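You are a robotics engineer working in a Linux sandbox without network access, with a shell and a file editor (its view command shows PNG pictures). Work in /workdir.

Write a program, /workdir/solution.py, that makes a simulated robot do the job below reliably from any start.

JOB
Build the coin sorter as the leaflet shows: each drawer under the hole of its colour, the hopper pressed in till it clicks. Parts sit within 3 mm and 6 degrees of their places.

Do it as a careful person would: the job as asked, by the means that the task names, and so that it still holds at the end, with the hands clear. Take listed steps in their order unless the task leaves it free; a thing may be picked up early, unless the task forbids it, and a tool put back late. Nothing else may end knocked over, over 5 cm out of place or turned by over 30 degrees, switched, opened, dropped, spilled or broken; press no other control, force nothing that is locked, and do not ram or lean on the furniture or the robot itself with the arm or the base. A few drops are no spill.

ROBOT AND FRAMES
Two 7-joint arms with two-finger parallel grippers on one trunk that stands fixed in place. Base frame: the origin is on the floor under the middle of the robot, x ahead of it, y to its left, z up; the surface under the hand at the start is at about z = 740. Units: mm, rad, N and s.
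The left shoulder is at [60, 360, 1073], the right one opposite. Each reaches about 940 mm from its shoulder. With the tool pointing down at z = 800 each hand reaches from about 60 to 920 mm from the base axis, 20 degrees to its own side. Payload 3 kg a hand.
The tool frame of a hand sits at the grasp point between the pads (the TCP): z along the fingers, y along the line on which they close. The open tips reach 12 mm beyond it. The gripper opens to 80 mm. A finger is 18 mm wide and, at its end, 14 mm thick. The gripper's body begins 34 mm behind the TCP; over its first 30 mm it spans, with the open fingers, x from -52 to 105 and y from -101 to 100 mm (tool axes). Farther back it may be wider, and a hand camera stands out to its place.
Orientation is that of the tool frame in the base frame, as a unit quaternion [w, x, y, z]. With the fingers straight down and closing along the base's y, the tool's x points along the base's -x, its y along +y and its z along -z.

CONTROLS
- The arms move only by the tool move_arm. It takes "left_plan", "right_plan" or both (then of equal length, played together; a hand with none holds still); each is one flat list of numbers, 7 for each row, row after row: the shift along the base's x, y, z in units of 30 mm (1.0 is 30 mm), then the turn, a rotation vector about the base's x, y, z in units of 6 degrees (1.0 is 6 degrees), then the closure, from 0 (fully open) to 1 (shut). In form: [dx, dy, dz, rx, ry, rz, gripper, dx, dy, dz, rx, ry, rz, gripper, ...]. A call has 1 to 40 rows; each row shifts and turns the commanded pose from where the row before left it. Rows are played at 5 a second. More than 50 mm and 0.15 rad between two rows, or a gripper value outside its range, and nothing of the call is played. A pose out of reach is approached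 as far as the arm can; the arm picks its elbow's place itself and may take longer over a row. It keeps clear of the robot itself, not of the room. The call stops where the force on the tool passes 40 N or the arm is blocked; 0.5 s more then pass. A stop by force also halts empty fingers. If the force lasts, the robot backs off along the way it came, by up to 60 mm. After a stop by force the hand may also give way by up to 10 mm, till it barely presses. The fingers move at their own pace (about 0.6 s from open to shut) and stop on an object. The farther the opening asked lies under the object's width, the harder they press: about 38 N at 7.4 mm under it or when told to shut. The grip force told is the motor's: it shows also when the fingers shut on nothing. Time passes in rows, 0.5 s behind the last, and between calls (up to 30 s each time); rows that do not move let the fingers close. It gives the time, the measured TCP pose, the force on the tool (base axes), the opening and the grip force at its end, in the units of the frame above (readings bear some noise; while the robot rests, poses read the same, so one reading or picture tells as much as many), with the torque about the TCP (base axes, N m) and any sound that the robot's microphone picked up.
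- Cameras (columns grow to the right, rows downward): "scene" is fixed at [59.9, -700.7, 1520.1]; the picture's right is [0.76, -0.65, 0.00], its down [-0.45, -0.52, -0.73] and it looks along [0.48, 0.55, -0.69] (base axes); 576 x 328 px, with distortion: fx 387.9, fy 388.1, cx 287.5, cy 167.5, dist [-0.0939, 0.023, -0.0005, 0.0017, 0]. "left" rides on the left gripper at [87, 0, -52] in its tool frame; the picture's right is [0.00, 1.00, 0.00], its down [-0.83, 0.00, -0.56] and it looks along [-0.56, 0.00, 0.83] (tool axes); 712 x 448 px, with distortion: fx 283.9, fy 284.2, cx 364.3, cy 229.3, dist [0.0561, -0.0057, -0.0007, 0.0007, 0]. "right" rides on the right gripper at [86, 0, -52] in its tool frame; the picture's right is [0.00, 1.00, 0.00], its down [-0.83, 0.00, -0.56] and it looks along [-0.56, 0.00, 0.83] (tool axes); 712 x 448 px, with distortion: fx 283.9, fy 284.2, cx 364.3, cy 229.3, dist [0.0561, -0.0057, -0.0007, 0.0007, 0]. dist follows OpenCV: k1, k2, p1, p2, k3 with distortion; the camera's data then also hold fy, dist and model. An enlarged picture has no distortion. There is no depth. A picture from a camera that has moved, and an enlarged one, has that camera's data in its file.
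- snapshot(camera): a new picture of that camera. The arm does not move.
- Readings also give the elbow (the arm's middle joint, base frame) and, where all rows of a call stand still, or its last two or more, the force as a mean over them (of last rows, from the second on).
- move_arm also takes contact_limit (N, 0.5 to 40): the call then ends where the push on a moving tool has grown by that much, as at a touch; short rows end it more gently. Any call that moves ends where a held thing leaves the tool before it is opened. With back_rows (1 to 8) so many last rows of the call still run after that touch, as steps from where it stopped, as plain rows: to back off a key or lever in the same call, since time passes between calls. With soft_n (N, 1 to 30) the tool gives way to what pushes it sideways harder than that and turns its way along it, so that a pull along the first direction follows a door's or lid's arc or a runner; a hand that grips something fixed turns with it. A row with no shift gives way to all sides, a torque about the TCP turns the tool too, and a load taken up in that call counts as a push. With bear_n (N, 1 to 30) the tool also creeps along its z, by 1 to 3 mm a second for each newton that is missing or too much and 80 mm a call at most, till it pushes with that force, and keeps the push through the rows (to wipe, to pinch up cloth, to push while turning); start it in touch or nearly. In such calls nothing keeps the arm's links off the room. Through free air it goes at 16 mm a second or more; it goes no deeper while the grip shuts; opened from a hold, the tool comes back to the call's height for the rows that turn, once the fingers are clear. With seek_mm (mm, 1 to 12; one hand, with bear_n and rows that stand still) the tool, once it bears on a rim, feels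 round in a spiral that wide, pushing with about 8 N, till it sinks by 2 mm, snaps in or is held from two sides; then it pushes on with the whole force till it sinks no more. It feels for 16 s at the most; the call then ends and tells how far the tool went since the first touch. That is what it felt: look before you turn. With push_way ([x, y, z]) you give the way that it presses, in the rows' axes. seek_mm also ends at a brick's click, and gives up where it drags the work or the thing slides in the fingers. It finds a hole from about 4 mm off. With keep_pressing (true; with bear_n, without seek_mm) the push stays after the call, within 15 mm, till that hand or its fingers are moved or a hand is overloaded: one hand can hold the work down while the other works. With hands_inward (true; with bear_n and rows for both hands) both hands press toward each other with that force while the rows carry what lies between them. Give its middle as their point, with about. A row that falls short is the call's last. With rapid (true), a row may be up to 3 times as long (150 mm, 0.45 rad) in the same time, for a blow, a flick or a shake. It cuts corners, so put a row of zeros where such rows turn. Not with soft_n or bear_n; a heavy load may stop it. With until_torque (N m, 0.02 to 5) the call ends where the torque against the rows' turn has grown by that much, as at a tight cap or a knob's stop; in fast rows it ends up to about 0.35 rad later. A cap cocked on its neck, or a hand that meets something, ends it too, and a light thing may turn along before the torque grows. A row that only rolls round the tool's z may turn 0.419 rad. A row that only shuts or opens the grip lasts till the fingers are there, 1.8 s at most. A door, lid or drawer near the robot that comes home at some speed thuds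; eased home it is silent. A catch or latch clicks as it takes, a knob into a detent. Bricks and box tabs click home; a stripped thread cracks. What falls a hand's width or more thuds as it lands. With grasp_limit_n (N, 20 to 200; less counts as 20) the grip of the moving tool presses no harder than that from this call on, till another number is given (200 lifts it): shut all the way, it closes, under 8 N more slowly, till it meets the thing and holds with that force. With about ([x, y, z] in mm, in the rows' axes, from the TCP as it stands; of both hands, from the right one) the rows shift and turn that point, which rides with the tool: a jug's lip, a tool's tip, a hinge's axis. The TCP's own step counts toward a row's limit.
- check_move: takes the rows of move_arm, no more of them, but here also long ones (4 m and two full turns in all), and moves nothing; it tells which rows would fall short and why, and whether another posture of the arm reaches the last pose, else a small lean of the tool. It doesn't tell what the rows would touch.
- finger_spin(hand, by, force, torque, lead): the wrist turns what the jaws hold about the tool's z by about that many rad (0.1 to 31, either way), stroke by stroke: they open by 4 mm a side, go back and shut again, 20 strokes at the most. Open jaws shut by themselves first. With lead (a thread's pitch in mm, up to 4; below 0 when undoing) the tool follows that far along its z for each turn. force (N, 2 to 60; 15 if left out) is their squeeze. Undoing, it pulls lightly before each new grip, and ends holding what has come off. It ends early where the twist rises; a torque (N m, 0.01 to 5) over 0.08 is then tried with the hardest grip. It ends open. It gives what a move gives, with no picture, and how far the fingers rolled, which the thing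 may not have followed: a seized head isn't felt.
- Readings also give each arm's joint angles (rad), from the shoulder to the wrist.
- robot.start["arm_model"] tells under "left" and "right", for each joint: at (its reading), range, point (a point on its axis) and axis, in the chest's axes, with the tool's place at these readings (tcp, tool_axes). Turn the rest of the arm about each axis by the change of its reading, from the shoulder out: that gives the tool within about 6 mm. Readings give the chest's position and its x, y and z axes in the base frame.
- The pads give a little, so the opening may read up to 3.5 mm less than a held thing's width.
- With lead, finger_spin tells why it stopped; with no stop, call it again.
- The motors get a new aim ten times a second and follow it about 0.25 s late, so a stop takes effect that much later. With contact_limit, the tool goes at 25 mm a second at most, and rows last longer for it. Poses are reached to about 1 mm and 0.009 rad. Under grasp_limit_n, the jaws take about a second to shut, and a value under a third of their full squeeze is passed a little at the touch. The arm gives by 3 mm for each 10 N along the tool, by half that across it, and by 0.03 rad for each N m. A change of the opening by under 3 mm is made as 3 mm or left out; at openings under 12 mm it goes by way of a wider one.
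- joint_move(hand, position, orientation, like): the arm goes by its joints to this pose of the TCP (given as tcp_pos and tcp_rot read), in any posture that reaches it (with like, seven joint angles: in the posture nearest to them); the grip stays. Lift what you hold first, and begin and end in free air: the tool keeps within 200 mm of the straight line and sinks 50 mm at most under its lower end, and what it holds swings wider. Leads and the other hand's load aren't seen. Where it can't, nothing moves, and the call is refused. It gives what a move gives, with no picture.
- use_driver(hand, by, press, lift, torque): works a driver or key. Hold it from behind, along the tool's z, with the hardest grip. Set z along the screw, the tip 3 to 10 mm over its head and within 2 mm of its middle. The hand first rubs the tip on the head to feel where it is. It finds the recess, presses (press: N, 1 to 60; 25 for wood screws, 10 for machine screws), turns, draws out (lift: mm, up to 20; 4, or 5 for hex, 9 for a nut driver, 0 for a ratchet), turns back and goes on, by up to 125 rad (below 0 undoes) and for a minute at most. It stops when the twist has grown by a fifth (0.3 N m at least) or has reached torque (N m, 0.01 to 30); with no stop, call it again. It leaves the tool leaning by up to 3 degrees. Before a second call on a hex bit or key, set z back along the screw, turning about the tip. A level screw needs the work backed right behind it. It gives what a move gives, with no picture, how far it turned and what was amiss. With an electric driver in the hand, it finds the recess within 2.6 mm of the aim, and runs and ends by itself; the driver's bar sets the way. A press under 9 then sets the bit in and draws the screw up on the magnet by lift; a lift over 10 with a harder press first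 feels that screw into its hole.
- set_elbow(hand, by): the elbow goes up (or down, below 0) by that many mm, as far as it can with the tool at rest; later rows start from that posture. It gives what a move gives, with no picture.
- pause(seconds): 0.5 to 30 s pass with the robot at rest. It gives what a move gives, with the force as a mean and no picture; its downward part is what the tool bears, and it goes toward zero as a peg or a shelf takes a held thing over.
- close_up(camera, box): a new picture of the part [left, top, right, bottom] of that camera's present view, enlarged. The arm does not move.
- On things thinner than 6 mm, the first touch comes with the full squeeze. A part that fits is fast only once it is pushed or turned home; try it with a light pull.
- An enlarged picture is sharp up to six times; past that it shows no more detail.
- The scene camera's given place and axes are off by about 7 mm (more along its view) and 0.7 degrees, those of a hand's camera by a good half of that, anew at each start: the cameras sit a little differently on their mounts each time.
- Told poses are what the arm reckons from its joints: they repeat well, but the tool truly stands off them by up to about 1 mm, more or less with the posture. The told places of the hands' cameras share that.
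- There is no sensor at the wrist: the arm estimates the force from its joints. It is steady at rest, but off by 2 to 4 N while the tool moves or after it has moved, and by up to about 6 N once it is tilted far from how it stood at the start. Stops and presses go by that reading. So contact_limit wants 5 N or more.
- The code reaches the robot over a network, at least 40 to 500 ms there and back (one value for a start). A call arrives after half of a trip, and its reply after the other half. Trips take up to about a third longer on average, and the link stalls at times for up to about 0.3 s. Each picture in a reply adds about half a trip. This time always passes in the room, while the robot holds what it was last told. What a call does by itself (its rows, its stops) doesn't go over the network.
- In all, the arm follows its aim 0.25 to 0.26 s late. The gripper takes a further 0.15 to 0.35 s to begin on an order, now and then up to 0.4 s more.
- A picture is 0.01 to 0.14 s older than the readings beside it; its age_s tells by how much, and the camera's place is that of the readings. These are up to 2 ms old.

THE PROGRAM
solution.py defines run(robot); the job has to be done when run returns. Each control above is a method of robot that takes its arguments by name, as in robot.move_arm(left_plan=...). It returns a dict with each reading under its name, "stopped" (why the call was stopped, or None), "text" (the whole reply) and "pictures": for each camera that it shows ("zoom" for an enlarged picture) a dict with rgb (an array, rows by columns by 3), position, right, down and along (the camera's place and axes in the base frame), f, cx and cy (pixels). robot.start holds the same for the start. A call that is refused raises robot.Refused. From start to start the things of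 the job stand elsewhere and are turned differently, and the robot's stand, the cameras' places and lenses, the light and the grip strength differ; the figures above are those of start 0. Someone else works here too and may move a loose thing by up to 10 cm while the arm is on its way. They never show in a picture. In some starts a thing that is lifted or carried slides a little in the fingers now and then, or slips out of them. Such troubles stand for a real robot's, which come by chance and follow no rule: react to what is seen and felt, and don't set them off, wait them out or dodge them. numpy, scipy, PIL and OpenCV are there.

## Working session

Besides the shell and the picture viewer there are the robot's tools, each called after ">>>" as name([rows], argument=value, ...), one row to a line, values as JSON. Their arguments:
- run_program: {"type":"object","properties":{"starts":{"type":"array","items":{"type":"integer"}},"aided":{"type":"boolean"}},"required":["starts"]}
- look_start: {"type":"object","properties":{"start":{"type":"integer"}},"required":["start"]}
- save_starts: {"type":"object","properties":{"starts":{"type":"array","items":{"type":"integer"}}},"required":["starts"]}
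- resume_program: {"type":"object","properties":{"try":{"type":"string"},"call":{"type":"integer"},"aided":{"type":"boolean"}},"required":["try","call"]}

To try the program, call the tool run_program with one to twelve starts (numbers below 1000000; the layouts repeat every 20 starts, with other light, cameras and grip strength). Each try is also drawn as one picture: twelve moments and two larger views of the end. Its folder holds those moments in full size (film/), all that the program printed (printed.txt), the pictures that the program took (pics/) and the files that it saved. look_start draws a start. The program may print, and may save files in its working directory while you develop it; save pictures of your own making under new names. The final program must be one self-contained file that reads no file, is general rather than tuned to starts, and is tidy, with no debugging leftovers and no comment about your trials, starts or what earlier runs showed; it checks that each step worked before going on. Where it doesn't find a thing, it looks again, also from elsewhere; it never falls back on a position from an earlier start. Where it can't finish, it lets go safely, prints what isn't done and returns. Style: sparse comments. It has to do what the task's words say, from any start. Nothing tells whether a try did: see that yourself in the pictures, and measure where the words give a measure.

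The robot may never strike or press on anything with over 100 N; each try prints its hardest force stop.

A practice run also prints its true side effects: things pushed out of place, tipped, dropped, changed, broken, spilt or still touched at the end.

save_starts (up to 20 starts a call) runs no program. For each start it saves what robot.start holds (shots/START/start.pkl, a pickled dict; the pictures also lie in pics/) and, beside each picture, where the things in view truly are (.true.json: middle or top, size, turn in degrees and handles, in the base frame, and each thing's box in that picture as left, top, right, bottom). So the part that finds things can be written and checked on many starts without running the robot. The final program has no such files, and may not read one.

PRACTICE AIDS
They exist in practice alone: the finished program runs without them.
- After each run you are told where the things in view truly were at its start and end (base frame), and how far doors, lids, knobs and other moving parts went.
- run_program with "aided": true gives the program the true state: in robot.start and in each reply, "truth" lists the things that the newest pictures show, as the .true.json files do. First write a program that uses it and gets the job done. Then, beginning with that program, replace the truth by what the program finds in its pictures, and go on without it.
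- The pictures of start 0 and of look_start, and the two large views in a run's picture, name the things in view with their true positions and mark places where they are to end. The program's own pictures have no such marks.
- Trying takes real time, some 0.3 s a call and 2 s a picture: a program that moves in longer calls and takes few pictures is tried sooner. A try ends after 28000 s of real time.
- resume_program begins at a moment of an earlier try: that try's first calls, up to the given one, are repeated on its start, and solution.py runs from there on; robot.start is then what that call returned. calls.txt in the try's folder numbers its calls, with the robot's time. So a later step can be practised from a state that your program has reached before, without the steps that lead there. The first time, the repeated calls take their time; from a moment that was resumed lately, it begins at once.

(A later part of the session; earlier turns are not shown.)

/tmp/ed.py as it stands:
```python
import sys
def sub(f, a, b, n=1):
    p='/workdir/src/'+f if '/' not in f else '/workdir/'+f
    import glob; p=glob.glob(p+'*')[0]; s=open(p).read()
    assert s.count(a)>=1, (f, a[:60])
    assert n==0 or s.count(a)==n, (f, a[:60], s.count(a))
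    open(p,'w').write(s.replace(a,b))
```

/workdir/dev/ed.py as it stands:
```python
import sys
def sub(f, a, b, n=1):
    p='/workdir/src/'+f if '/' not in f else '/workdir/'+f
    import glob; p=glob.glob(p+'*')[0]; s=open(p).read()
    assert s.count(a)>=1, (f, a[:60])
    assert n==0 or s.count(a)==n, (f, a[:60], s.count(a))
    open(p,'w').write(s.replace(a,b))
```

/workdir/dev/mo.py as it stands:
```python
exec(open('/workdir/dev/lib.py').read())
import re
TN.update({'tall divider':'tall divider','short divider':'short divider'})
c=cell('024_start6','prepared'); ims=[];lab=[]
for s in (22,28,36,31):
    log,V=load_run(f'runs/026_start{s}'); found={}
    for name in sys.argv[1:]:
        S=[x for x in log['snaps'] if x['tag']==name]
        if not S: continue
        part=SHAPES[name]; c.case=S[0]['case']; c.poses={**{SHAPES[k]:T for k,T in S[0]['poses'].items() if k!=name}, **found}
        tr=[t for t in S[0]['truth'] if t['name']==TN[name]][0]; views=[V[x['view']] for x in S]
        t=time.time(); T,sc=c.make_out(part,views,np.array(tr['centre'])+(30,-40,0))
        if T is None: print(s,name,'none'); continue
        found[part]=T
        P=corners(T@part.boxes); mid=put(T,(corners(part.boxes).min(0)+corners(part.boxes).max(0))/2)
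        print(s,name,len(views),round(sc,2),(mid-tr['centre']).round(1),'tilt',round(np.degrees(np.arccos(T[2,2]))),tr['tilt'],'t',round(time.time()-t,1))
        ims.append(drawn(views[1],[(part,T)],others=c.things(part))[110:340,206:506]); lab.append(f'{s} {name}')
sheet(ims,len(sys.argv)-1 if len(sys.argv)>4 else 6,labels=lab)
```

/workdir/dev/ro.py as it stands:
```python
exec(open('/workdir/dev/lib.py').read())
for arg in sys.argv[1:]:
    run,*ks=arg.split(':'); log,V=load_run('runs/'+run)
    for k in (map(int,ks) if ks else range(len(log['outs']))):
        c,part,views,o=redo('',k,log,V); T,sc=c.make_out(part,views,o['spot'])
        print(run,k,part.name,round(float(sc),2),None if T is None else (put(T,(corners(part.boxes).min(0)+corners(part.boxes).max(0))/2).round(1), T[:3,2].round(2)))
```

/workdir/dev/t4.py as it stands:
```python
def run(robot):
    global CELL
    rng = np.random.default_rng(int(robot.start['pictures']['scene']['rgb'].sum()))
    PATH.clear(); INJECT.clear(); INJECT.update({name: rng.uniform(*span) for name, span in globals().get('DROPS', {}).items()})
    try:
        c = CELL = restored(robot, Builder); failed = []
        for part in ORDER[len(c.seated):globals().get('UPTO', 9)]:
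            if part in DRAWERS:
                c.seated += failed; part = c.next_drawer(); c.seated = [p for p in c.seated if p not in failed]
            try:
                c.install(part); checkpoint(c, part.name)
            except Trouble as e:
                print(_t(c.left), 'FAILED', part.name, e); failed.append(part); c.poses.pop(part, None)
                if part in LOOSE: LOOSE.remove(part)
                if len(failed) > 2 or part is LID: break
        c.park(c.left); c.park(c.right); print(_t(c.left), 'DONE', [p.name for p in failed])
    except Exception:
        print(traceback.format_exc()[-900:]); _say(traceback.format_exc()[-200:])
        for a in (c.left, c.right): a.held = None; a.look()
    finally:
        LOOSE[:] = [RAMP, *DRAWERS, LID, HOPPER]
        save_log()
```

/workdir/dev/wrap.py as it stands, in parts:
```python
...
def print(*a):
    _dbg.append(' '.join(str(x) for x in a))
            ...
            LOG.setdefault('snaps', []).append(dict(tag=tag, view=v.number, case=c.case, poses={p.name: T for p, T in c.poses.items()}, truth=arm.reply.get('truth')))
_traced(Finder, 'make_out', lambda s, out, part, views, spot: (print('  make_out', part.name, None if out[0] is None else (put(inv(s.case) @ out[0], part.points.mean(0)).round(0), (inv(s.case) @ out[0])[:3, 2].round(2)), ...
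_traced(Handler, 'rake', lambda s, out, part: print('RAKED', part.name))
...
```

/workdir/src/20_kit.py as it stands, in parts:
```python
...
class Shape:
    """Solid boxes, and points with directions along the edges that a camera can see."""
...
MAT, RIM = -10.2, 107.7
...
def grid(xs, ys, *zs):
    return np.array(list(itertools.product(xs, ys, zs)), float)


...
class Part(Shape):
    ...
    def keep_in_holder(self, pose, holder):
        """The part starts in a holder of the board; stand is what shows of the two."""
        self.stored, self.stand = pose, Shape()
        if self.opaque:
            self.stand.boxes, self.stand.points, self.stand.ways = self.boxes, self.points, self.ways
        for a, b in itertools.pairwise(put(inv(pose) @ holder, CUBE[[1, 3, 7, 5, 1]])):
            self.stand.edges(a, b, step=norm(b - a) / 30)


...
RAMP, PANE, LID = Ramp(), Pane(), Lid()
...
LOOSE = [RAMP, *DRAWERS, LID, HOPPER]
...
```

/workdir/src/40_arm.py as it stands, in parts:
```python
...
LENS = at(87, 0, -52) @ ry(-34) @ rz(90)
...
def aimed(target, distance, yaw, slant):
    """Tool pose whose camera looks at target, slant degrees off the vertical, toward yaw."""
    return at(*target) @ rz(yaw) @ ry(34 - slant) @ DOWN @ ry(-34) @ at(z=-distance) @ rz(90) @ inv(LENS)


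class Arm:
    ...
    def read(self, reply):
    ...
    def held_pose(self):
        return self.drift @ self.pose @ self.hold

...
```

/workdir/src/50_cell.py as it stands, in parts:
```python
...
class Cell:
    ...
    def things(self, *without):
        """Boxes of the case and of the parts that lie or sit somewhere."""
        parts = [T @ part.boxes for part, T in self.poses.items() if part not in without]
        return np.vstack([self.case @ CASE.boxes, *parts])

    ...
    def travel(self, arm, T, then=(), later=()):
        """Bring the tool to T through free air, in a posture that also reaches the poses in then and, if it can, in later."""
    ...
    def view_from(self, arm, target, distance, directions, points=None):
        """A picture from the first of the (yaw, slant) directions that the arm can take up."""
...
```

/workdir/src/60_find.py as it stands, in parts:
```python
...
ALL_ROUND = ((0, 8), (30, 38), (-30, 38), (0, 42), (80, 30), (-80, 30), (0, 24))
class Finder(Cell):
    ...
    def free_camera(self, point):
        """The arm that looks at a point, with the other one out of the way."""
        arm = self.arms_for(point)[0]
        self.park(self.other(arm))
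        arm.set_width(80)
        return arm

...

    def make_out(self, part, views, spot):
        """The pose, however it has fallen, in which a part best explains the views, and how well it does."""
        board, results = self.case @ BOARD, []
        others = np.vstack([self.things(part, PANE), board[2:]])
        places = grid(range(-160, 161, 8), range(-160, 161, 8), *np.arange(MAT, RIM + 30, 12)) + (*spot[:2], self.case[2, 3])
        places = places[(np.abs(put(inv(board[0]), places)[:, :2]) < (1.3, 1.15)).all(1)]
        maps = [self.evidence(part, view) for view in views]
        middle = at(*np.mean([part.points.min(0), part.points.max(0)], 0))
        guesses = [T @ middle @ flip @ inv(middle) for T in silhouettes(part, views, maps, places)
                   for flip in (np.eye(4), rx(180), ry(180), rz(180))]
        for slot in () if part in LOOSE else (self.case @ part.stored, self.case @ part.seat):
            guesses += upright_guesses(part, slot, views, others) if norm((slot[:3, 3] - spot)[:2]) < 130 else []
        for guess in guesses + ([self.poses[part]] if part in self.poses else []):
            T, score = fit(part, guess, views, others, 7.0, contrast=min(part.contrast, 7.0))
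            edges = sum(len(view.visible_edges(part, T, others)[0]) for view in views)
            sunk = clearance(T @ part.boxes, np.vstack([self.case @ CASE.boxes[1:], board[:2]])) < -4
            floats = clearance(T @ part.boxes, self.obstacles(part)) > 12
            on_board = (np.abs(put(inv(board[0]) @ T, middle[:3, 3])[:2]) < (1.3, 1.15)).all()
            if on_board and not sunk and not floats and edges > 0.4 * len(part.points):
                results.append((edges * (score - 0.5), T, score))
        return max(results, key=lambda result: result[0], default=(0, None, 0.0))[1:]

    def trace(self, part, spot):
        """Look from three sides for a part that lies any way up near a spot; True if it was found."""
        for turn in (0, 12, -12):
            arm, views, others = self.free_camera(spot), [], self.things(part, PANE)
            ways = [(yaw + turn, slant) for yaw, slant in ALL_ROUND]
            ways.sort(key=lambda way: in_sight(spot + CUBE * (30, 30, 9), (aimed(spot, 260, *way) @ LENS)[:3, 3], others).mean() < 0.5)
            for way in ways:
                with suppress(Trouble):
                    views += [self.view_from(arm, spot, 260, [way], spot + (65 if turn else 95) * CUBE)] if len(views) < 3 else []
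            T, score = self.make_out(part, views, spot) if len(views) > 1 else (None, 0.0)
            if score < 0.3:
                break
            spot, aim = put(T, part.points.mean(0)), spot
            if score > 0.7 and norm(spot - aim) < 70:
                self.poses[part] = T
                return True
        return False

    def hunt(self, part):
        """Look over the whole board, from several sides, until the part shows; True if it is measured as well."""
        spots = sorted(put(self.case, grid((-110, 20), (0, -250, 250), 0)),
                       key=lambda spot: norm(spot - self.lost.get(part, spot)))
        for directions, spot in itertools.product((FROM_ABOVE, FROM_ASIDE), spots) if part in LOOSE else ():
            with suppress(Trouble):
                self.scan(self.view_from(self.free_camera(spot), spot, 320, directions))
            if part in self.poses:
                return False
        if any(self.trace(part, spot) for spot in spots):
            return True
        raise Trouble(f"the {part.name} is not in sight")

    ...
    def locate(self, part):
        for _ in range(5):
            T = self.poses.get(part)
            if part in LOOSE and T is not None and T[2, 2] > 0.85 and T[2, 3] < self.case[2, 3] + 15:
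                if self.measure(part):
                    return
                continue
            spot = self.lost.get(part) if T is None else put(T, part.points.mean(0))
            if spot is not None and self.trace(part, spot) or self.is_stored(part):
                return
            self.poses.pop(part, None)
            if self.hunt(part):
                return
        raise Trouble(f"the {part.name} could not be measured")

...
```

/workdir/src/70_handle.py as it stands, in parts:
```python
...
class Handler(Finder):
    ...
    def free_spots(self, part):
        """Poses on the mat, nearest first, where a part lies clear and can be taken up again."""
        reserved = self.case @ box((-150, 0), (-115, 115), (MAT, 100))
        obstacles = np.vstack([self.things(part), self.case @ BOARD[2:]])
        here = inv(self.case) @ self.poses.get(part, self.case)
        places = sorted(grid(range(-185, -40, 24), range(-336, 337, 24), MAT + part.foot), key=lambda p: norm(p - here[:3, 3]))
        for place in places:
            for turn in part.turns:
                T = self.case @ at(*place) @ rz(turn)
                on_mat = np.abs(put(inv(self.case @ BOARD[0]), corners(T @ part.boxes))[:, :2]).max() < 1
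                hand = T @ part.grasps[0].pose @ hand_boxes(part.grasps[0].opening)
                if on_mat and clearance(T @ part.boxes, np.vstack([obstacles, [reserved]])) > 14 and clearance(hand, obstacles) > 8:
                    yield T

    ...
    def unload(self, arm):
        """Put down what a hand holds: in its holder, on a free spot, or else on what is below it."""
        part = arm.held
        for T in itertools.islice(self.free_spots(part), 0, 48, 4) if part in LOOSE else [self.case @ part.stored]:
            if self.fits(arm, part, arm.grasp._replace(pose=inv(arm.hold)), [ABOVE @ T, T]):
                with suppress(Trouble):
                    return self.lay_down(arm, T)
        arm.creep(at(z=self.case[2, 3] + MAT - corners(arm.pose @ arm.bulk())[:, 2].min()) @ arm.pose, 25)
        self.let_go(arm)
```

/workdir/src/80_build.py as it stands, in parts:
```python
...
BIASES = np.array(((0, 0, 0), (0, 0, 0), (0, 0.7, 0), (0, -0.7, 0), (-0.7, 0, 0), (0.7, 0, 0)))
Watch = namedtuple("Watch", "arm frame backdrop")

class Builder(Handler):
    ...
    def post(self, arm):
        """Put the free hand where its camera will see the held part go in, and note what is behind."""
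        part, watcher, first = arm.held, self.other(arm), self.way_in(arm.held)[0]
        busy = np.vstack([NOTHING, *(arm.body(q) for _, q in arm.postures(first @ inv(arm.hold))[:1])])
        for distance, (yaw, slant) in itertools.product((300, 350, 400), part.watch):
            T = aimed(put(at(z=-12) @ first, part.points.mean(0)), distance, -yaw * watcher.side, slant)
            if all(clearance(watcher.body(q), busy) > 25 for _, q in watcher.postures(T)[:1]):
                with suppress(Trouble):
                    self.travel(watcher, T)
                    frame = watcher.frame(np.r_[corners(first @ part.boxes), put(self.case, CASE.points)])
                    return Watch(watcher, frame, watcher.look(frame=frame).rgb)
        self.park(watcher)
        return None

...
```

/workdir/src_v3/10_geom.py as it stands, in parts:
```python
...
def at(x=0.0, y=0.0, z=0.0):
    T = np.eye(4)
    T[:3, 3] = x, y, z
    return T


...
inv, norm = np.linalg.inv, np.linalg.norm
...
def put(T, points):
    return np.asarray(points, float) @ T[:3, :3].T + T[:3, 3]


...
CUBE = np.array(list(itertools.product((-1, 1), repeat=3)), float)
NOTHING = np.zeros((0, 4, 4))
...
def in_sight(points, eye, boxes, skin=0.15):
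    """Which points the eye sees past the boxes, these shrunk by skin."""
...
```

```bash
cd /workdir && for r in 167; do echo == $r; ./ev 036_start$r 5000 | grep -v -E 'INSPECT .* True|snap|mo .* None' | awk '/t789 INJECTED/{f=1} f' | sed -E 's/stopped in row [0-9]+ (left|right) hand//; s/ v \[([0-9]+),[0-9,]*\]/ v\1/; s/\.,/,/g; s/\.\]/]/g; s/\[0 0 50\]//g' | cut -c1-110 | grep -v -E "\] 0\.[0-4][0-9]* v" | head -60; done
```

```text
== 167
t789 INJECTED drop pane [-49 -137 112]
t692 MISHAP the pane slipped out of the hand v 95
 mo pane [-42,-148,52],[-0.93,0.36,-0] 0.91 v99
 mo pane [-17,-10,93],[-0.13,-0.99,-0.01] 0.55 v108
t1003 MISHAP in fetch the pane is not in sight
 mo pane [-42,-148,52],[-0.93,0.36,-0] 0.91 v135
t1213 MISHAP in fetch the pane is not in sight
 mo pane [-42,-148,52],[-0.93,0.36,-0] 0.92 v171
 mo pane [-42,-148,52],[-0.93,0.36,-0] 0.81 v195
t1407 grip pane right True 74.3 [-44 0 -38 30 -110 -110]   
t1409 HANDOVER from right False
t1438 grip pane left True 2.5 [0 0 -9 0 -30 0] [-31 63 39] 
t1446 HANDOVER from right True
t1468 grip pane right True 2.5 [0 0 -11 0 0 0] [-5 -77 20] 
t1475 HANDOVER from left True
t1475 RECOVERED pane
t1488 ! right  F [1.3 0 0.9] [814 -408.5 826.9]
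t1494 LAID [66 -262 67 0 0 90]
t1514 grip pane right True 2.5 [0 0 -11 0 0 0]  [0 0 25] 
t1521 INJECTED drop pane [15 -262 68]
t1520 MISHAP the pane slipped out of the hand v 209
 mo pane [56,-274,-4],[0.99,0,-0.14] 0.78 v216
t1604 ! right  F [0 -0.4 0.6] [775 -460.2 772.4]
t1605 ! right  F [-0.5 -0.6 0.3] [775 -460.3 772.4]
RAKED pane
 mo pane [20,-308,-8],[-1,0.04,0.03] 0.76 v219
t1648 ! right  F [0.6 -1 0.2] [767.5 -457 762.9]
t1650 ! right  F [0 -0.8 -0.3] [767.5 -456.9 762.9]
RAKED pane
 mo pane [23,-328,-8],[1,0.01,-0.02] 0.8 v222
t1695 grip pane right True 74.1 [-69 10 -38 16 -119 -119]   
t1697 HANDOVER from right False
t1726 grip pane left True 2.5 [0 0 -9 0 -30 0] [-27 60 45] 
t1733 HANDOVER from right True
t1763 grip pane right True 2.5 [0 0 -11 0 0 0] [-5 -77 20] 
t1770 HANDOVER from left True
t1774 MISHAP the right arm has no clear way v 233
t1812 ! right  F [2.1 0.7 0.2] [813.2 -407.4 827.4]
t1813 ! right  F [1.9 0.7 0.3] [813.6 -407.4 827.3]
t1816 LAID [66 -262 67 0 0 90]
 mo pane [57,-263,31],[0.55,0.01,-0.84] 0.71 v235
t1860 grip pane right False 22.1 [0 0 -11 0 0 0] [-27 -1 42]  
 mo pane [61,-257,14],[0.82,0.01,-0.58] 0.72 v249
t1951 ! right  F [-3.8 -2 2.4] [806.9 -406.8 827.6]
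t1952 ! right  F [-3.1 -0.7 2.8] [807 -406.6 827.4]
RAKED pane
 mo pane [61,-270,22],[-0.8,0.05,0.6] 0.67 v252
 mo pane [70,-262,30],[-0,-0,1] 0.81 v255
t2017 grip pane right True 2.5 [0 0 -9 0 0 0]  [0 0 25] snug
t2018 HANDOVER from right False
t2042 grip pane left True 2.5 [0 0 -9 0 -30 0] [-5 77 20] 
t2048 HANDOVER from right True
t2066 grip pane right True 2.5 [0 0 -11 0 0 0] [-5 -77 20] 
t2073 HANDOVER from left True
t2079 MISHAP the right arm has no clear way v 266
t2119 ! right  F [-0.4 -0.1 1.5] [813.7 -410.1 825.7]
t2120 ! right  F [-0.5 0.3 1] [813.5 -409.8 825.7]
t2123 LAID [66 -262 67 0 0 90]
 mo pane [65,-262,43],[0.02,0,1] 0.86 v268
t2166 grip pane right True 2.5 [0 0 -11 0 0 0]   
```

```bash
cd /workdir && cat > /tmp/e.py <<'EOF'
exec(open('/workdir/dev/ed.py').read())
sub('60','def make_out(self, part, views, spot):','def make_out(self, part, views, spot, seeds):')
sub('60','for guess in guesses + ([self.poses[part]] if part in self.poses else []):','for guess in guesses + seeds:')
s=open('/workdir/src/60_find.py').read()
a=s.index('    def trace(self'); b=s.index('    def hunt(self')
new='''    def trace(self, part, spot, patience):
        """Look from three sides, in a few rounds, for a part that lies any way up near a spot; True if it was found."""
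        seeds, best = [self.poses[part]] if part in self.poses else [], (0.0, None)
        for k, turn in enumerate((0, 12, -12)):
            if k >= patience and best[0] < 0.55:
                break
            arm, views, others = self.free_camera(spot), [], self.things(part, PANE)
            ways = [(yaw + turn, slant) for yaw, slant in ALL_ROUND]
            ways.sort(key=lambda way: in_sight(spot + CUBE * (30, 30, 9), (aimed(spot, 260, *way) @ LENS)[:3, 3], others).mean() < 0.5)
            for way in ways:
                with suppress(Trouble):
                    views += [self.view_from(arm, spot, 260, [way], spot + (65 if best[0] > 0.55 else 95) * CUBE)] if len(views) < 3 else []
            T, score = self.make_out(part, views, spot, seeds) if len(views) > 1 else (None, 0.0)
            if score > max(0.5, best[0] - 0.1):
                best, aim, spot = (score, T), spot, put(T, part.points.mean(0))
                seeds.append(T)
                if score > 0.7 and norm(spot - aim) < 70:
                    break
        if best[0] > 0.7:
            self.poses[part] = best[1]
        return best[0] > 0.7

'''
open('/workdir/src/60_find.py','w').write(s[:a]+new+s[b:])
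sub('60','self.trace(part, spot) for spot in spots','self.trace(part, spot, 1) for spot in spots')
sub('60','self.trace(part, spot) or self.is_stored','self.trace(part, spot, 2) or self.is_stored')
sub('80','''        busy = np.vstack([NOTHING,''','''        for rise in (0, 45):
            if part.watch and put(inv(self.case), arm.held_pose()[:3, 3])[1] * arm.side < 100:
                with suppress(Trouble):
                    self.travel(arm, at(-40, 190 * arm.side, rise) @ first @ inv(arm.hold))
        busy = np.vstack([NOTHING,''')
sub('80','== 3:\n','== PATIENCE:\n')
sub('80','Watch = namedtuple','PATIENCE = 3\nWatch = namedtuple')
sub('70','''"""Put down what a hand holds: in its holder, on a free spot, or else on what is below it."""''','''"""Put down what a hand holds: on a free spot, or else on what is below it."""''')
sub('70',''' if part in LOOSE else [self.case @ part.stored]:''',''':''')
sub('70','''        places = sorted(grid(range(-185, -40, 24), range(-336, 337, 24), MAT + part.foot),''','''        places = sorted(grid(range(-185 if part in LOOSE else -113, -40, 24), range(-336, 337, 24), MAT + part.foot),''')
sub('20','''        self.stored, self.stand = pose, Shape()
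''','''        self.stored, self.stand, self.foot = pose, Shape(), -self.points[:, 2].min()
''')
sub('dev/wrap',"lambda s, out, part, views, spot: (print('  make_out'","lambda s, out, part, views, spot, seeds: (print('  make_out'")
sub('dev/wrap',"views=[v.number for v in views], spot=spot,","views=[v.number for v in views], spot=spot, seeds=list(seeds),")
open('/workdir/dev/wrap.py','a').write('PATIENCE = 2\n')
EOF
python3 /tmp/e.py; grep -n "make_out" dev/*.py | grep -v wrap; cat > evs <<'EOF'
#!/bin/bash
# usage: evs NNN [lines]
for d in /workdir/runs/$1*; do r=$(basename $d); echo "== $r"; /workdir/ev $r 5000 | grep -v -E "INSPECT .* True|'snap'|MISHAP.*slipped|HANDOVER.*False" | sed -E 's/stopped in row [0-9]+ (left|right) hand//; s/: the held thing left.*/ LEFT/; s/ v \[([0-9]+),[0-9,]*\]/ v\1/; s/\.,/,/g; s/\.\]/]/g; s/\[0 0 50\]//g; s/None \{.heard.: (.*)\}.*/\1/; s/INJECTED drop/DROP/; s/ +$//; s/(grip .* True [0-9.]+) .*/\1/' > /tmp/evs.txt; awk '/DROP|LEFT|MISHAP|False|Error/{f=1} f' /tmp/evs.txt | cut -c1-110 | head -${2:-25}; tail -1 /tmp/evs.txt; done
EOF
```

```text
dev/mo.py:12:        t=time.time(); T,sc=c.make_out(part,views,np.array(tr['centre'])+(30,-40,0))
dev/ro.py:5:        c,part,views,o=redo('',k,log,V); T,sc=c.make_out(part,views,o['spot'])
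```

```bash
cd /workdir && sed -i 's/+(30,-40,0))/+(30,-40,0),[c.poses[part]] if part in c.poses else [])/' dev/mo.py && sed -i "s/c.make_out(part,views,o\['spot'\])/c.make_out(part,views,o['spot'],o.get('seeds',[]))/" dev/ro.py && cat > /tmp/cfg.py <<'EOF'
UPTO = 4
DROPS = {'short divider': (15, 380), 'tall divider': (15, 380), 'ramp': (60, 450), 'pane': (15, 500)}
EOF
./mk /tmp/cfg.py dev/t4.py
```

```text
(no output)
```

>>> run_program(starts=[181,183,189,196])

```text
start 181: the program ran to its end; ended at 780 s after 496 calls; force stops 0; side effects: none; picture: runs/037_start181/film.png
truly, at the start (base frame, mm): tall divider middle [793.0, 116.0, 792.0], turned -90.0 degrees; short divider middle [708.0, 116.0, 784.0], turned -90.0 degrees; coin ramp middle [594.0, 147.0, 762.0], turned -16.0 degrees; front pane middle [813.0, -311.0, 786.0], turned -90.0 degrees; yellow coin drawer middle [604.0, 39.0, 761.0], turned -16.0 degrees; red coin drawer middle [584.0, -49.0, 761.0], turned -90.0 degrees; green coin drawer middle [584.0, -129.0, 761.0], turned -90.0 degrees; sorter lid middle [703.0, -311.0, 782.0], turned -90.0 degrees; coin hopper middle [560.0, -204.0, 762.0], turned -180.0 degrees; sorter kit board middle [688.0, -49.0, 753.0], turned -90.0 degrees
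truly, at the end (base frame, mm): tall divider middle [759.0, -18.0, 791.0], turned 0.0 degrees; short divider middle [760.0, -78.0, 783.0], turned 180.0 degrees; coin ramp middle [760.0, -50.0, 825.0], turned -90.0 degrees; front pane middle [690.0, -54.0, 784.0], turned -90.0 degrees; yellow coin drawer middle [604.0, 39.0, 761.0], turned -16.0 degrees; red coin drawer middle [584.0, -49.0, 761.0], turned -90.0 degrees; green coin drawer middle [584.0, -129.0, 761.0], turned -90.0 degrees; sorter lid middle [704.0, -320.0, 782.0], turned -89.0 degrees; coin hopper middle [560.0, -204.0, 762.0], turned -180.0 degrees; sorter case middle [747.0, -49.0, 806.0], turned -90.0 degrees; sorter kit board middle [688.0, -49.0, 753.0], turned -90.0 degrees; sorter leaflet middle [1019.0, -34.0, 873.0], turned -75.0 degrees
k
    self.travel(arm, T)
    ~~~~~~~~~~~^^^^^^^^
  File "solution.py", line 990, in travel
    raise Trouble(f"the {arm.name} arm has no clear way")
<run_path>.Trouble: the left arm has no clear way

start 183: the program ran to its end; ended at 1847 s after 1017 calls; force stops 6, the hardest at 40 N; side effects: none; picture: runs/037_start183/film.png
truly, at the start (base frame, mm): tall divider middle [743.0, 116.0, 792.0], turned -90.0 degrees; short divider middle [658.0, 116.0, 784.0], turned -90.0 degrees; coin ramp middle [622.0, 212.0, 754.0], turned -26.0 degrees; front pane middle [763.0, -311.0, 786.0], turned -90.0 degrees; yellow coin drawer middle [532.0, 81.0, 761.0], turned -176.0 degrees; red coin drawer middle [597.0, -49.0, 761.0], turned 94.0 degrees; green coin drawer middle [471.0, -18.0, 759.0], turned -161.0 degrees; sorter lid middle [668.0, -294.0, 782.0], turned -99.0 degrees; coin hopper middle [524.0, -301.0, 762.0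], turned -82.0 degrees; sorter case middle [697.0, -49.0, 806.0], turned -90.0 degrees; sorter kit board middle [638.0, -49.0, 753.0], turned -90.0 degrees
truly, at the end (base frame, mm): tall divider middle [595.0, 84.0, 749.0], turned -179.0 degrees; short divider middle [707.0, -89.0, 783.0], turned -179.0 degrees; coin ramp middle [707.0, -53.0, 801.0], turned -90.0 degrees; front pane middle [678.0, -59.0, 826.0], turned -90.0 degrees; yellow coin drawer middle [516.0, 68.0, 761.0], turned -179.0 degrees; red coin drawer middle [595.0, -58.0, 761.0], turned 93.0 degrees; green coin drawer middle [467.0, -25.0, 759.0], turned -166.0 degrees; sorter lid middle [666.0, -304.0, 782.0], turned -99.0 degrees; coin hopper middle [522.0, -311.0, 762.0], turned -82.0 degrees

start 189: the program ran to its end; ended at 1724 s after 787 calls; force stops 0; side effects: none; picture: runs/037_start189/film.png
truly, at the start (base frame, mm): tall divider middle [593.0, 116.0, 792.0], turned -90.0 degrees; short divider middle [508.0, 116.0, 784.0], turned -90.0 degrees; coin ramp middle [448.0, 248.0, 759.0], turned 5.0 degrees; front pane middle [613.0, -311.0, 786.0], turned -90.0 degrees; yellow coin drawer middle [413.0, 76.0, 761.0], turned -74.0 degrees; red coin drawer middle [417.0, -27.0, 761.0], turned 176.0 degrees; green coin drawer middle [371.0, -141.0, 761.0], turned 74.0 degrees; sorter lid middle [520.0, -289.0, 782.0], turned 89.0 degrees; coin hopper middle [390.0, -246.0, 762.0], turned -119.0 degrees; sorter case middle [547.0, -49.0, 806.0], turned -90.0 degrees; sorter kit board middle [488.0, -49.0, 753.0], turned -90.0 degrees; sorter leaflet middle [827.0, -67.0, 873.0], turned -81.0 degrees
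truly, at the end (base frame, mm): tall divider middle [560.0, -20.0, 791.0], turned -180.0 degrees; short divider middle [560.0, -79.0, 783.0], turned -180.0 degrees; coin ramp middle [560.0, -51.0, 825.0], turned -90.0 degrees; front pane middle [383.0, -52.0, 748.0], turned -53.0 degrees; yellow coin drawer middle [413.0, 78.0, 761.0], turned -71.0 degrees; red coin drawer middle [463.0, 31.0, 761.0], turned -173.0 degrees; green coin drawer middle [304.0, -149.0, 757.0], turned 115.0 degrees; sorter lid middle [519.0, -352.0, 782.0], turned 92.0 degrees; coin hopper middle [380.0, -253.0, 762.0], turned -126.0 degrees

start 196: the program ran to its end; ended at 865 s after 493 calls; force stops 0; side effects: none; picture: runs/037_start196/film.png
truly, at the start (base frame, mm): tall divider middle [643.0, 16.0, 792.0], turned -90.0 degrees; short divider middle [558.0, 16.0, 784.0], turned -90.0 degrees; coin ramp middle [529.0, 104.0, 754.0], turned -19.0 degrees; front pane middle [663.0, -411.0, 786.0], turned -90.0 degrees; yellow coin drawer middle [489.0, -18.0, 761.0], turned 49.0 degrees; red coin drawer middle [458.0, -153.0, 761.0], turned 179.0 degrees; green coin drawer middle [379.0, -257.0, 761.0], turned 165.0 degrees; sorter lid middle [554.0, -411.0, 782.0], turned -90.0 degrees; coin hopper middle [477.0, -358.0, 762.0], turned 90.0 degrees; sorter case middle [597.0, -149.0, 806.0], turned -90.0 degrees; sorter kit board middle [538.0, -149.0, 753.0], turned -90.0 degrees; sorter leaflet middle [832.0, -98.0, 873.0], turned -90.0 degrees
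truly, at the end (base frame, mm): tall divider middle [611.0, -120.0, 791.0], turned 0.0 degrees; short divider middle [610.0, -179.0, 783.0], turned 180.0 degrees; coin ramp middle [610.0, -150.0, 825.0], turned -90.0 degrees; front pane middle [581.0, -149.0, 826.0], turned -90.0 degrees; yellow coin drawer middle [489.0, -18.0, 761.0], turned 49.0 degrees; red coin drawer middle [458.0, -153.0, 761.0], turned 179.0 degrees; green coin drawer middle [379.0, -257.0, 760.0], turned 165.0 degrees; sorter lid middle [554.0, -411.0, 782.0], turned -90.0 degrees; coin hopper middle [477.0, -358.0, 762.0], turned 90.0 degrees
```

```bash
cd /workdir; ./evs 037 44 | grep -v -E "\] 0\.[0-4][0-9]* v|None 0.0"
```

```text
== 037_start181
t103 DROP swing short [-135 185 82]
 mo short [-42,149,43],[-0.02,0,1] 0.51 v17
 mo short [-118,226,8],[-0.99,-0.12,0.12] 0.54 v20
 mo short [-37,164,34],[0.01,1,-0.02] 0.53 v23
 mo short [-116,228,8],[-0.13,0.89,-0.44] 0.9 v26
 mo short [-115,228,6],[-0.13,0.89,-0.43] 0.93 v29
t227 grip short left True 50.2
t253 grip short right True 3.4
t260 HANDOVER from left True
t332 grip tall left True 3.8
t341 DROP tall [32 166 82]
 mo tall [32,165,36],[-0.01,0,1] 0.93 v48
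t386 grip tall left True 3.4
t427 ! left  F [-1.3 0.8 1.2] [739.5 -19.5 817.6]
t468 grip ramp left True 2.3
t472 DROP ramp [-119 59 61]
 mo ramp [-84,62,-4],[-0,-0,1] 0.97 v66
t516 grip ramp left True 1.9
t535 LAID [-89 240 -10 0 0 0]
t561 grip ramp left True 2.3
t628 grip pane right True 2.7
t638 DROP pane [-50 -83 109]
 mo pane [-48,-88,32],[-0.03,-0.09,1] 0.76 v85
t691 grip pane right True 2.7
t724 grip pane left True 2.7
t731 HANDOVER from right True
t750 SLID pane [7.4 -12.1 -3.6] 0.86 v 95
t750 MISHAP the left arm has no clear way v 95
t777 MISHAP the left arm has no clear way v 95
t777 FAILED pane the left arm has no clear way
Traceback most recent call last:
<run_path>.Trouble: the left arm has no clear way


== 037_start183
t100 DROP swing short [-199 175 82]
 mo short [-192,159,12],[-0.01,-0.89,0.46] 0.88 v17
t142 grip short left True 50.4
t178 grip short right True 3.6
t186 HANDOVER from left True
t211 grip short left True 3.6
t218 HANDOVER from right True
t287 grip tall left True 3.6
t299 ! left stopped left hand: the force on the tool passed its limit at 40 N the readings are from after the 
t299 DROP swing tall [-98 182 80]
 mo tall [-79,137,-10],[0.23,-0.97,0] 0.89 v39
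t344 ! left  F [0.1 0.1 -0.5] [619 87.2 764.3]
t346 ! left  F [0.4 0.1 -0.6] [618.1 87.1 764.2]
RAKED tall
 mo tall [-100,98,-9],[0.22,-0.97,-0] 0.91 v42
t390 ! left  F [-2 2.9 1.4] [600.4 39.5 767.1]
t391 ! left  F [-1.4 3.8 0.9] [599.1 38.7 767.1]
RAKED tall
 mo tall [-92,130,-9],[0.39,-0.92,-0] 0.94 v45
t430 ! left  F [0.2 2.4 0.3] [604.6 80.4 763.9]
t431 ! left  F [-0.3 3.3 -0.5] [604.3 80.3 763.9]
RAKED tall
 mo tall [-90,93,-9],[0.38,-0.92,0] 0.9 v48
t475 ! left  F [-0.6 0.3 -0.9] [606 43 764.3]
t476 ! left  F [-1.4 0.3 -1] [606.5 42.7 764.4]
RAKED tall
 mo tall [-90,129,-9],[0.38,-0.92,-0] 0.89 v51
t522 ! left  F [0.5 1.8 -0.2] [609.6 71.8 764.2]
t523 ! left  F [0.4 1.2 -0.3] [609.3 72 764.2]
RAKED tall
 mo tall [-100,129,-9],[0.2,-0.98,-0] 0.96 v54
t565 ! left  F [1.3 1 -0.4] [597.7 70.1 764.2]
t566 ! left  F [1 1.5 0.1] [598.3 70.6 764.3]
RAKED tall
 mo tall [-95,130,-9],[0.29,-0.96,-0.01] 0.9 v57
t611 ! left  F [2 1 1.3] [604.3 72 764]
t612 ! left  F [2 1 1] [604.3 72 764]
RAKED tall
 mo tall [-109,129,-10],[0,-1,-0.01] 0.92 v60
t656 ! left  F [-0.2 0.9 0.7] [587.3 57.3 764.1]
t657 ! left  F [0.4 0.2 -1.2] [587.5 57 764.1]
RAKED tall
 mo tall [-108,129,-10],[0.01,-1,-0] 0.91 v63
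t701 ! left  F [1.1 1.1 -0.3] [605.5 110 764.1]
t1847 DONE ['tall','ramp']
== 037_start189
t105 DROP swing short [-135 167 78]
 mo short [-129,215,-4],[-0.13,0.97,-0.19] 0.81 v17
t156 grip short left True 50.0
t192 grip short right True 3.7
t200 HANDOVER from left True
t285 grip tall left True 3.6
t296 DROP swing tall [-173 188 78]
 mo tall [-223,223,-11],[-0.99,0.01,-0.16] 0.9 v38
 mo tall [-223,222,-10],[-0.99,0.01,-0.15] 0.91 v41
t358 grip tall left True 50.0
t390 grip tall right True 3.7
t397 HANDOVER from left True
t494 grip ramp left True 2.1
t507 LAID [-89 264 -10 0 0 -0]
t539 grip ramp left True 2.1
t540 DROP ramp [-86 265 10]
 mo ramp [-85,265,-4],[-0,0,1] 0.96 v68
t577 grip ramp left True 2.1
t648 grip pane right True 2.6
t669 DROP pane [-33 0 155]
t670 ! right 'thud'
 mo pane [-70,-1,9],[0.97,-0.01,-0.25] 0.78 v83
t712 ! right  F [1.5 -0.1 2.6] [476.1 -49.2 783.6]
RAKED pane
 mo pane [-69,-35,-4],[0.99,-0.03,0.16] 0.93 v86
t758 ! right  F [2.8 -1 2.6] [479.2 -83.6 771.6]
t760 ! right  F [1.9 -0.7 2.7] [479 -83.7 771.7]
RAKED pane
 mo pane [-70,-78,-4],[-0.99,0.01,-0.16] 0.89 v89
t808 ! right  F [1.4 -2.2 0.7] [478.1 -126.7 771.4]
t809 ! right  F [1.4 -1.4 1.1] [478 -126.7 771.4]
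RAKED pane
 mo pane [-72,-36,-5],[-0.99,-0.01,-0.16] 0.93 v92
t855 ! right  F [1 -2.2 -1.2] [476.3 -84.8 769.4]
t856 ! right  F [2.2 -2 -1.6] [474.8 -85.4 769.2]
RAKED pane
 mo pane [-72,8,-4],[-0.99,0,-0.16] 0.84 v95
t897 ! right  F [2.6 -1.6 0.3] [474.5 -41.4 769.2]
t898 ! right  F [1.6 -2.5 1] [474.5 -41.5 769.2]
RAKED pane
 mo pane [-72,-35,-5],[0.99,0,0.15] 0.89 v98
t947 ! left  F [0.2 1.2 2.4] [474.5 -17.7 769.9]
t948 ! left  F [-0.3 1.1 2.6] [474.5 -17.6 769.8]
RAKED pane
t1724 DONE ['pane']
== 037_start196
t102 DROP swing short [-182 147 93]
 mo short [-159,143,13],[0.78,-0.29,0.55] 0.88 v17
t152 grip short left True 50.0
t183 grip short right True 3.6
t190 HANDOVER from left True
t217 grip short left True 3.6
t224 HANDOVER from right True
t303 grip tall left True 3.6
t312 DROP tall [10 165 124]
 mo tall [10,165,36],[0,0,1] 0.94 v39
t367 grip tall left True 3.6
t457 grip ramp left True 2.2
t474 DROP ramp [-23 0 147]
 mo ramp [-55,16,4],[0.35,0.03,-0.94] 0.88 v58
t525 ! right  F [-1.2 -2.4 2.2] [545.3 -129.3 783]
t526 ! right  F [-1.3 -1.8 2.1] [544.2 -129.2 783.1]
RAKED ramp
 mo ramp [-74,-9,-3],[0.03,0,-1] 0.91 v61
t567 ! right  F [0.3 -1 1.5] [522.6 -160.8 774.4]
t568 ! right  F [0.2 -0.9 1.2] [522.9 -161.3 774.4]
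RAKED ramp
 mo ramp [-74,-55,-3],[0.03,0,-1] 0.92 v64
t622 grip ramp right True 37.1
t657 grip ramp left True 2.2
t664 HANDOVER from right True
t735 grip pane right True 2.5
t745 DROP pane [12 -261 103]
 mo pane [18,-262,31],[-0.16,0.02,0.99] 0.71 v80
t800 grip pane right True 2.5
t816 SLID pane [-1.3 3.9 -1.3] 0.84 v 87
t862 DONE []
t862 DONE []
```

```bash
cd /workdir && grep -n -B3 -A3 "^t299" runs/037_start183/dbg.txt | cut -c1-330; awk '$2>285 && $2<301' runs/037_start183/calls.txt | cut -c1-200
```

```text
27-t276  recheck tall divider True 1.0 v 36
28-t286  recheck tall divider True 1.0 v 37
29-t287 grip tall divider left True 3.6 [-19.   0. -17. -95.   0. 153.] [ 0.  0. 50.] [ 0.  0. 25.] 
30:t299   ! left stopped (left hand): the force on the tool passed its limit at 40 N (the readings are from after the stop); th  [ 0.3 -1.4  1. ] [612.8 130.5 864.6]
31:t299 INJECTED drop (swing) tall divider [-98. 182.  80.]
32-t302 MISHAP the tall divider slipped out of the hand v 38
33-  make_out tall divider (array([-79., 137., -10.]), array([ 0.23, -0.97,  0.  ])) 0.89 v [39, 40, 41]
34-located tall divider [-70.   98.   -9.5  89.7   9.1  11.4] 0.34 v 41
193 285.6 s pause
194 285.7 s close_up
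195 287.4 s move_arm
196 288.4 s move_arm
197 289.2 s move_arm
198 292.5 s move_arm
199 293.7 s pause
200 293.8 s close_up
201 295.8 s move_arm
202 298.7 s joint_move
203 300.1 s move_arm
```

```bash
cd /workdir; ls; wc -l src/*; cat src/50_cell*
```

```text
K.pkl
K2.pkl
K3.pkl
K4.pkl
cal1.py
cal2.py
cal3.py
cal4.py
data
dbg
dev
ev
evs
gview.py
kin.py
m.png
m2.png
m3.png
m_scene.png
mk
mont.py
parts.py
pics
res
runs
shots
sm
solution.py
src
src_v1
src_v2
src_v3
start0
tab.py
tri.py
  124 src/10_geom.py
  269 src/20_kit.py
  272 src/30_vision.py
  233 src/40_arm.py
  162 src/50_cell.py
  203 src/60_find.py
  260 src/70_handle.py
  237 src/80_build.py
   12 src/90_run.py
 1772 total
# ---------------------------------------------------------------- the work place

TABLE = 740.0
LIFTS = (0, 25, 50, 85, 130, 210)


class Cell:
    """What is known of the place, and safe travel in it."""

    def __init__(self, robot):
        self.robot = robot
        self.left, self.right = Arm(robot, "left"), Arm(robot, "right")
        self.case = None
        self.poses = {}

    def other(self, arm):
        return self.left if arm is self.right else self.right

    def things(self, *without):
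        """Boxes of the case and of the parts that lie or sit somewhere."""
        parts = [T @ part.boxes for part, T in self.poses.items() if part not in without]
        return np.vstack([self.case @ CASE.boxes, *parts])

    def obstacles(self, *without):
        if self.case is None:
            return np.array([box((200, 1200), (-900, 900), (0, TABLE + 160))])
        leaflet = at(124, 0, MAT - 7) @ ry(24) @ box((0, 80), (-360, 360), (0, 295))
        return np.vstack([self.things(*without), self.case @ BOARD, [self.case @ leaflet]])

    def is_clear(self, bulk, poses, margin, obstacles):
        return all(clearance(T @ bulk, obstacles, margin + 1) > margin for T in poses)

    def arm_is_clear(self, arm, joints, obstacles, margin):
        return all(clearance(arm.body(q), obstacles, margin + 1) > margin for q in joints)

    def turnings(self, arm, T, obstacles):
        """Poses near T, in a clear line from it, where a longer way can begin or end, each with the height of the load."""
        bulk, found = arm.bulk(), []
        for back, up in itertools.product((0, 50, 100), (-85, -45, *LIFTS)) if arm.held else [(0, up) for up in LIFTS]:
            turning = at(-back, 0, up) @ T
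            height, margin = 0, min(10 if back or up < 0 else 1.5, clearance(T @ bulk, obstacles) - 0.5)
            if arm.held:
                load = put(inv(self.case) @ turning @ arm.hold, arm.held.points)
                height = load[:, 2].min() - MAT
                if height < 38 or back and load[:, 0].mean() < -155:
                    continue
            if clearance(turning @ bulk, obstacles) > 14 and self.is_clear(bulk, route([T, turning], 15), margin, obstacles):
                found.append((turning, height))
        return found

    def ways(self, arm, T, then):
        """Clear ways to T as (start, end, posture); straight ones have no posture. Short ones that keep a load low come first."""
        idle = self.other(arm)
        obstacles = np.vstack([self.obstacles(), idle.body(idle.joints)])
        options, here, bulk = arm.postures(T, then), arm.pose, arm.bulk()
        if not options or clearance(T @ bulk, obstacles) < 1:
            return
        plans, straight = [], True
        for (start, first), (end, last) in itertools.product(*(self.turnings(arm, P, obstacles) for P in (here, T))):
            legs = norm(np.diff([P[:3, 3] for P in (here, start, end, T)], axis=0), axis=1)
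            toll = legs @ (40 + np.array((first, max(first, last), last)))
            plans += [(toll, start, end, None), *((toll * (1.5 + k / 2), start, end, q) for k, (_, q) in enumerate(options[:3]))]
        for _, start, end, q in sorted(plans, key=lambda plan: plan[0]):
            if q is not None:
                (q0,), (room0,) = arm.solve(start, arm.joints[None], 14, comfort=0)
                (q1,), (room1,) = arm.solve(end, q[None], 14, comfort=0)
                path = np.linspace(q0, q1, int(np.abs(q1 - q0).max() / 0.08) + 2)
                if min(room0, room1) > 0.03 and self.arm_is_clear(arm, [*path[2::5], *path], obstacles, 22):
                    yield start, end, q1
            elif straight and norm(delta(start, end)[1]) < 170 and self.is_clear(bulk, route([start, end], 20), 14, obstacles):
                path, room = arm.follow(route([start, end], 30), arm.follow(route([here, start], 40), arm.joints[None])[0][-1])
                rest, left = arm.follow(route([end, T, *then], 40), path[-1])
                straight = min(room, left) > 0.1 and arm.strain(rest[-1], left) < options[0][0] + (1.2 if arm.held else 0.4)
                if straight and self.arm_is_clear(arm, path[:, 0], obstacles, 10):
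                    straight = False
                    yield start, end, None

    def travel(self, arm, T, then=(), later=()):
        """Bring the tool to T through free air, in a posture that also reaches the poses in then and, if it can, in later."""
        ways = itertools.islice(self.ways(arm, T, then), 4)
        if later and any(far[0] < plain[0] + 0.8 for far, plain in zip(arm.postures(T, [*then, *later])[:1], arm.postures(T, then))):
            ways = itertools.chain(itertools.islice(self.ways(arm, T, [*then, *later]), 1), ways)
        for start, end, q in ways:
            try:
                done = (near(arm.pose, start, 2, 2) or arm.move(start)) and (
                    arm.move(end, 200) if q is None else arm.swing(end, q))
            except self.robot.Refused:
                continue
            if done and (near(end, T, 2, 2) or arm.move(T)) and near(arm.pose, T, 6, 3):
                return
            raise Trouble(f"the {arm.name} arm did not get through: {arm.reply['stopped']}")
        raise Trouble(f"the {arm.name} arm has no clear way")

    def park(self, arm):
        T = at(380, 470 * arm.side, TABLE + 400) @ DOWN
        if not near(arm.pose, T, 30, 20):
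            self.travel(arm, T)

    def view_from(self, arm, target, distance, directions, points=None):
        """A picture from the first of the (yaw, slant) directions that the arm can take up."""
        for yaw, slant in directions:
            try:
                self.travel(arm, aimed(target, distance, yaw, slant))
            except Trouble:
                continue
            return arm.look(points)
        raise Trouble(f"the {arm.name} camera cannot get a view")

    def find_case(self, arm):
        level = TABLE + 7 - MAT
        for x, y in ((620, -60), (480, -150), (760, -100), (600, 150), (600, -300)):
            view = self.view_from(arm, (x, y, level), 420, [(0, 16), (0, 30)])
            for T in find_dots(view, level):
                T, score = search(CASE, spread(T, T, x=(6, 2), y=(6, 2), c=(3, 1.5)), [view], blur=2.0)
                if score > 0.55:
                    self.case = T
                    return
        raise Trouble("the case is not in sight")

    def calibrate(self, arm):
        """Find how the hand's camera sits on its mount, and the case, from several views."""
        self.park(self.other(arm))
        marks = arm.sight_fingers()
        if marks is not None:
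            arm.mount = at(*(marks[1] - marks[0]).mean(0))
        if self.case is None:
            self.find_case(arm)
        seen = []
        for distance, yaw, slant in ((330, 0, 16), (260, 0, 46), (300, -70, 26), (260, 180, 0), (300, 50, 30),
                                     (330, -40, 40), (300, -25, 28), (380, -10, 35)):
            try:
                view = self.view_from(arm, put(self.case, (0, 0, 45)), distance, [(yaw * arm.side, slant)],
                                      corners(self.case @ CASE.boxes))
            except Trouble:
                continue
            across = at(*self.case[:3, 3] - view.eye) @ view.pose
            T, score = search(CASE, spread(self.case, across, x=(12, 2), y=(12, 2), z=(10, 5)), [view], blur=2.0)
            if score > 0.55:
                seen.append((view.told, inv(view.pose) @ T))
                arm.mount, self.case = solve_mount(seen, marks, self.case)
            if len(seen) == 4:
                return
        if len(seen) < 2:
            raise Trouble(f"the {arm.name} camera could not be calibrated")


def solve_mount(seen, marks, case):
    """The camera's offset and the level case pose that agree best with all sightings."""
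    def unpack(v):
        return twist(v[:3], v[3:6]), at(*v[6:9]) @ rz(v[9])

    def misfit(v):
        mount, T = unpack(v)
        errors = [np.r_[delta(T, told @ mount @ sighting)] / np.repeat((0.6, 0.12), 3) for told, sighting in seen]
        if marks is not None:
            errors.append(((put(mount, marks[0]) - marks[1]) / (0.1, 0.05, 0.3)).ravel())
        return np.concatenate([*errors, v[:3] / 5, v[3:6] / 0.5])

    first = np.r_[np.zeros(6), case[:3, 3], delta(np.eye(4), case)[1][2]]
    return unpack(least_squares(misfit, first, loss="soft_l1", f_scale=2).x)
```

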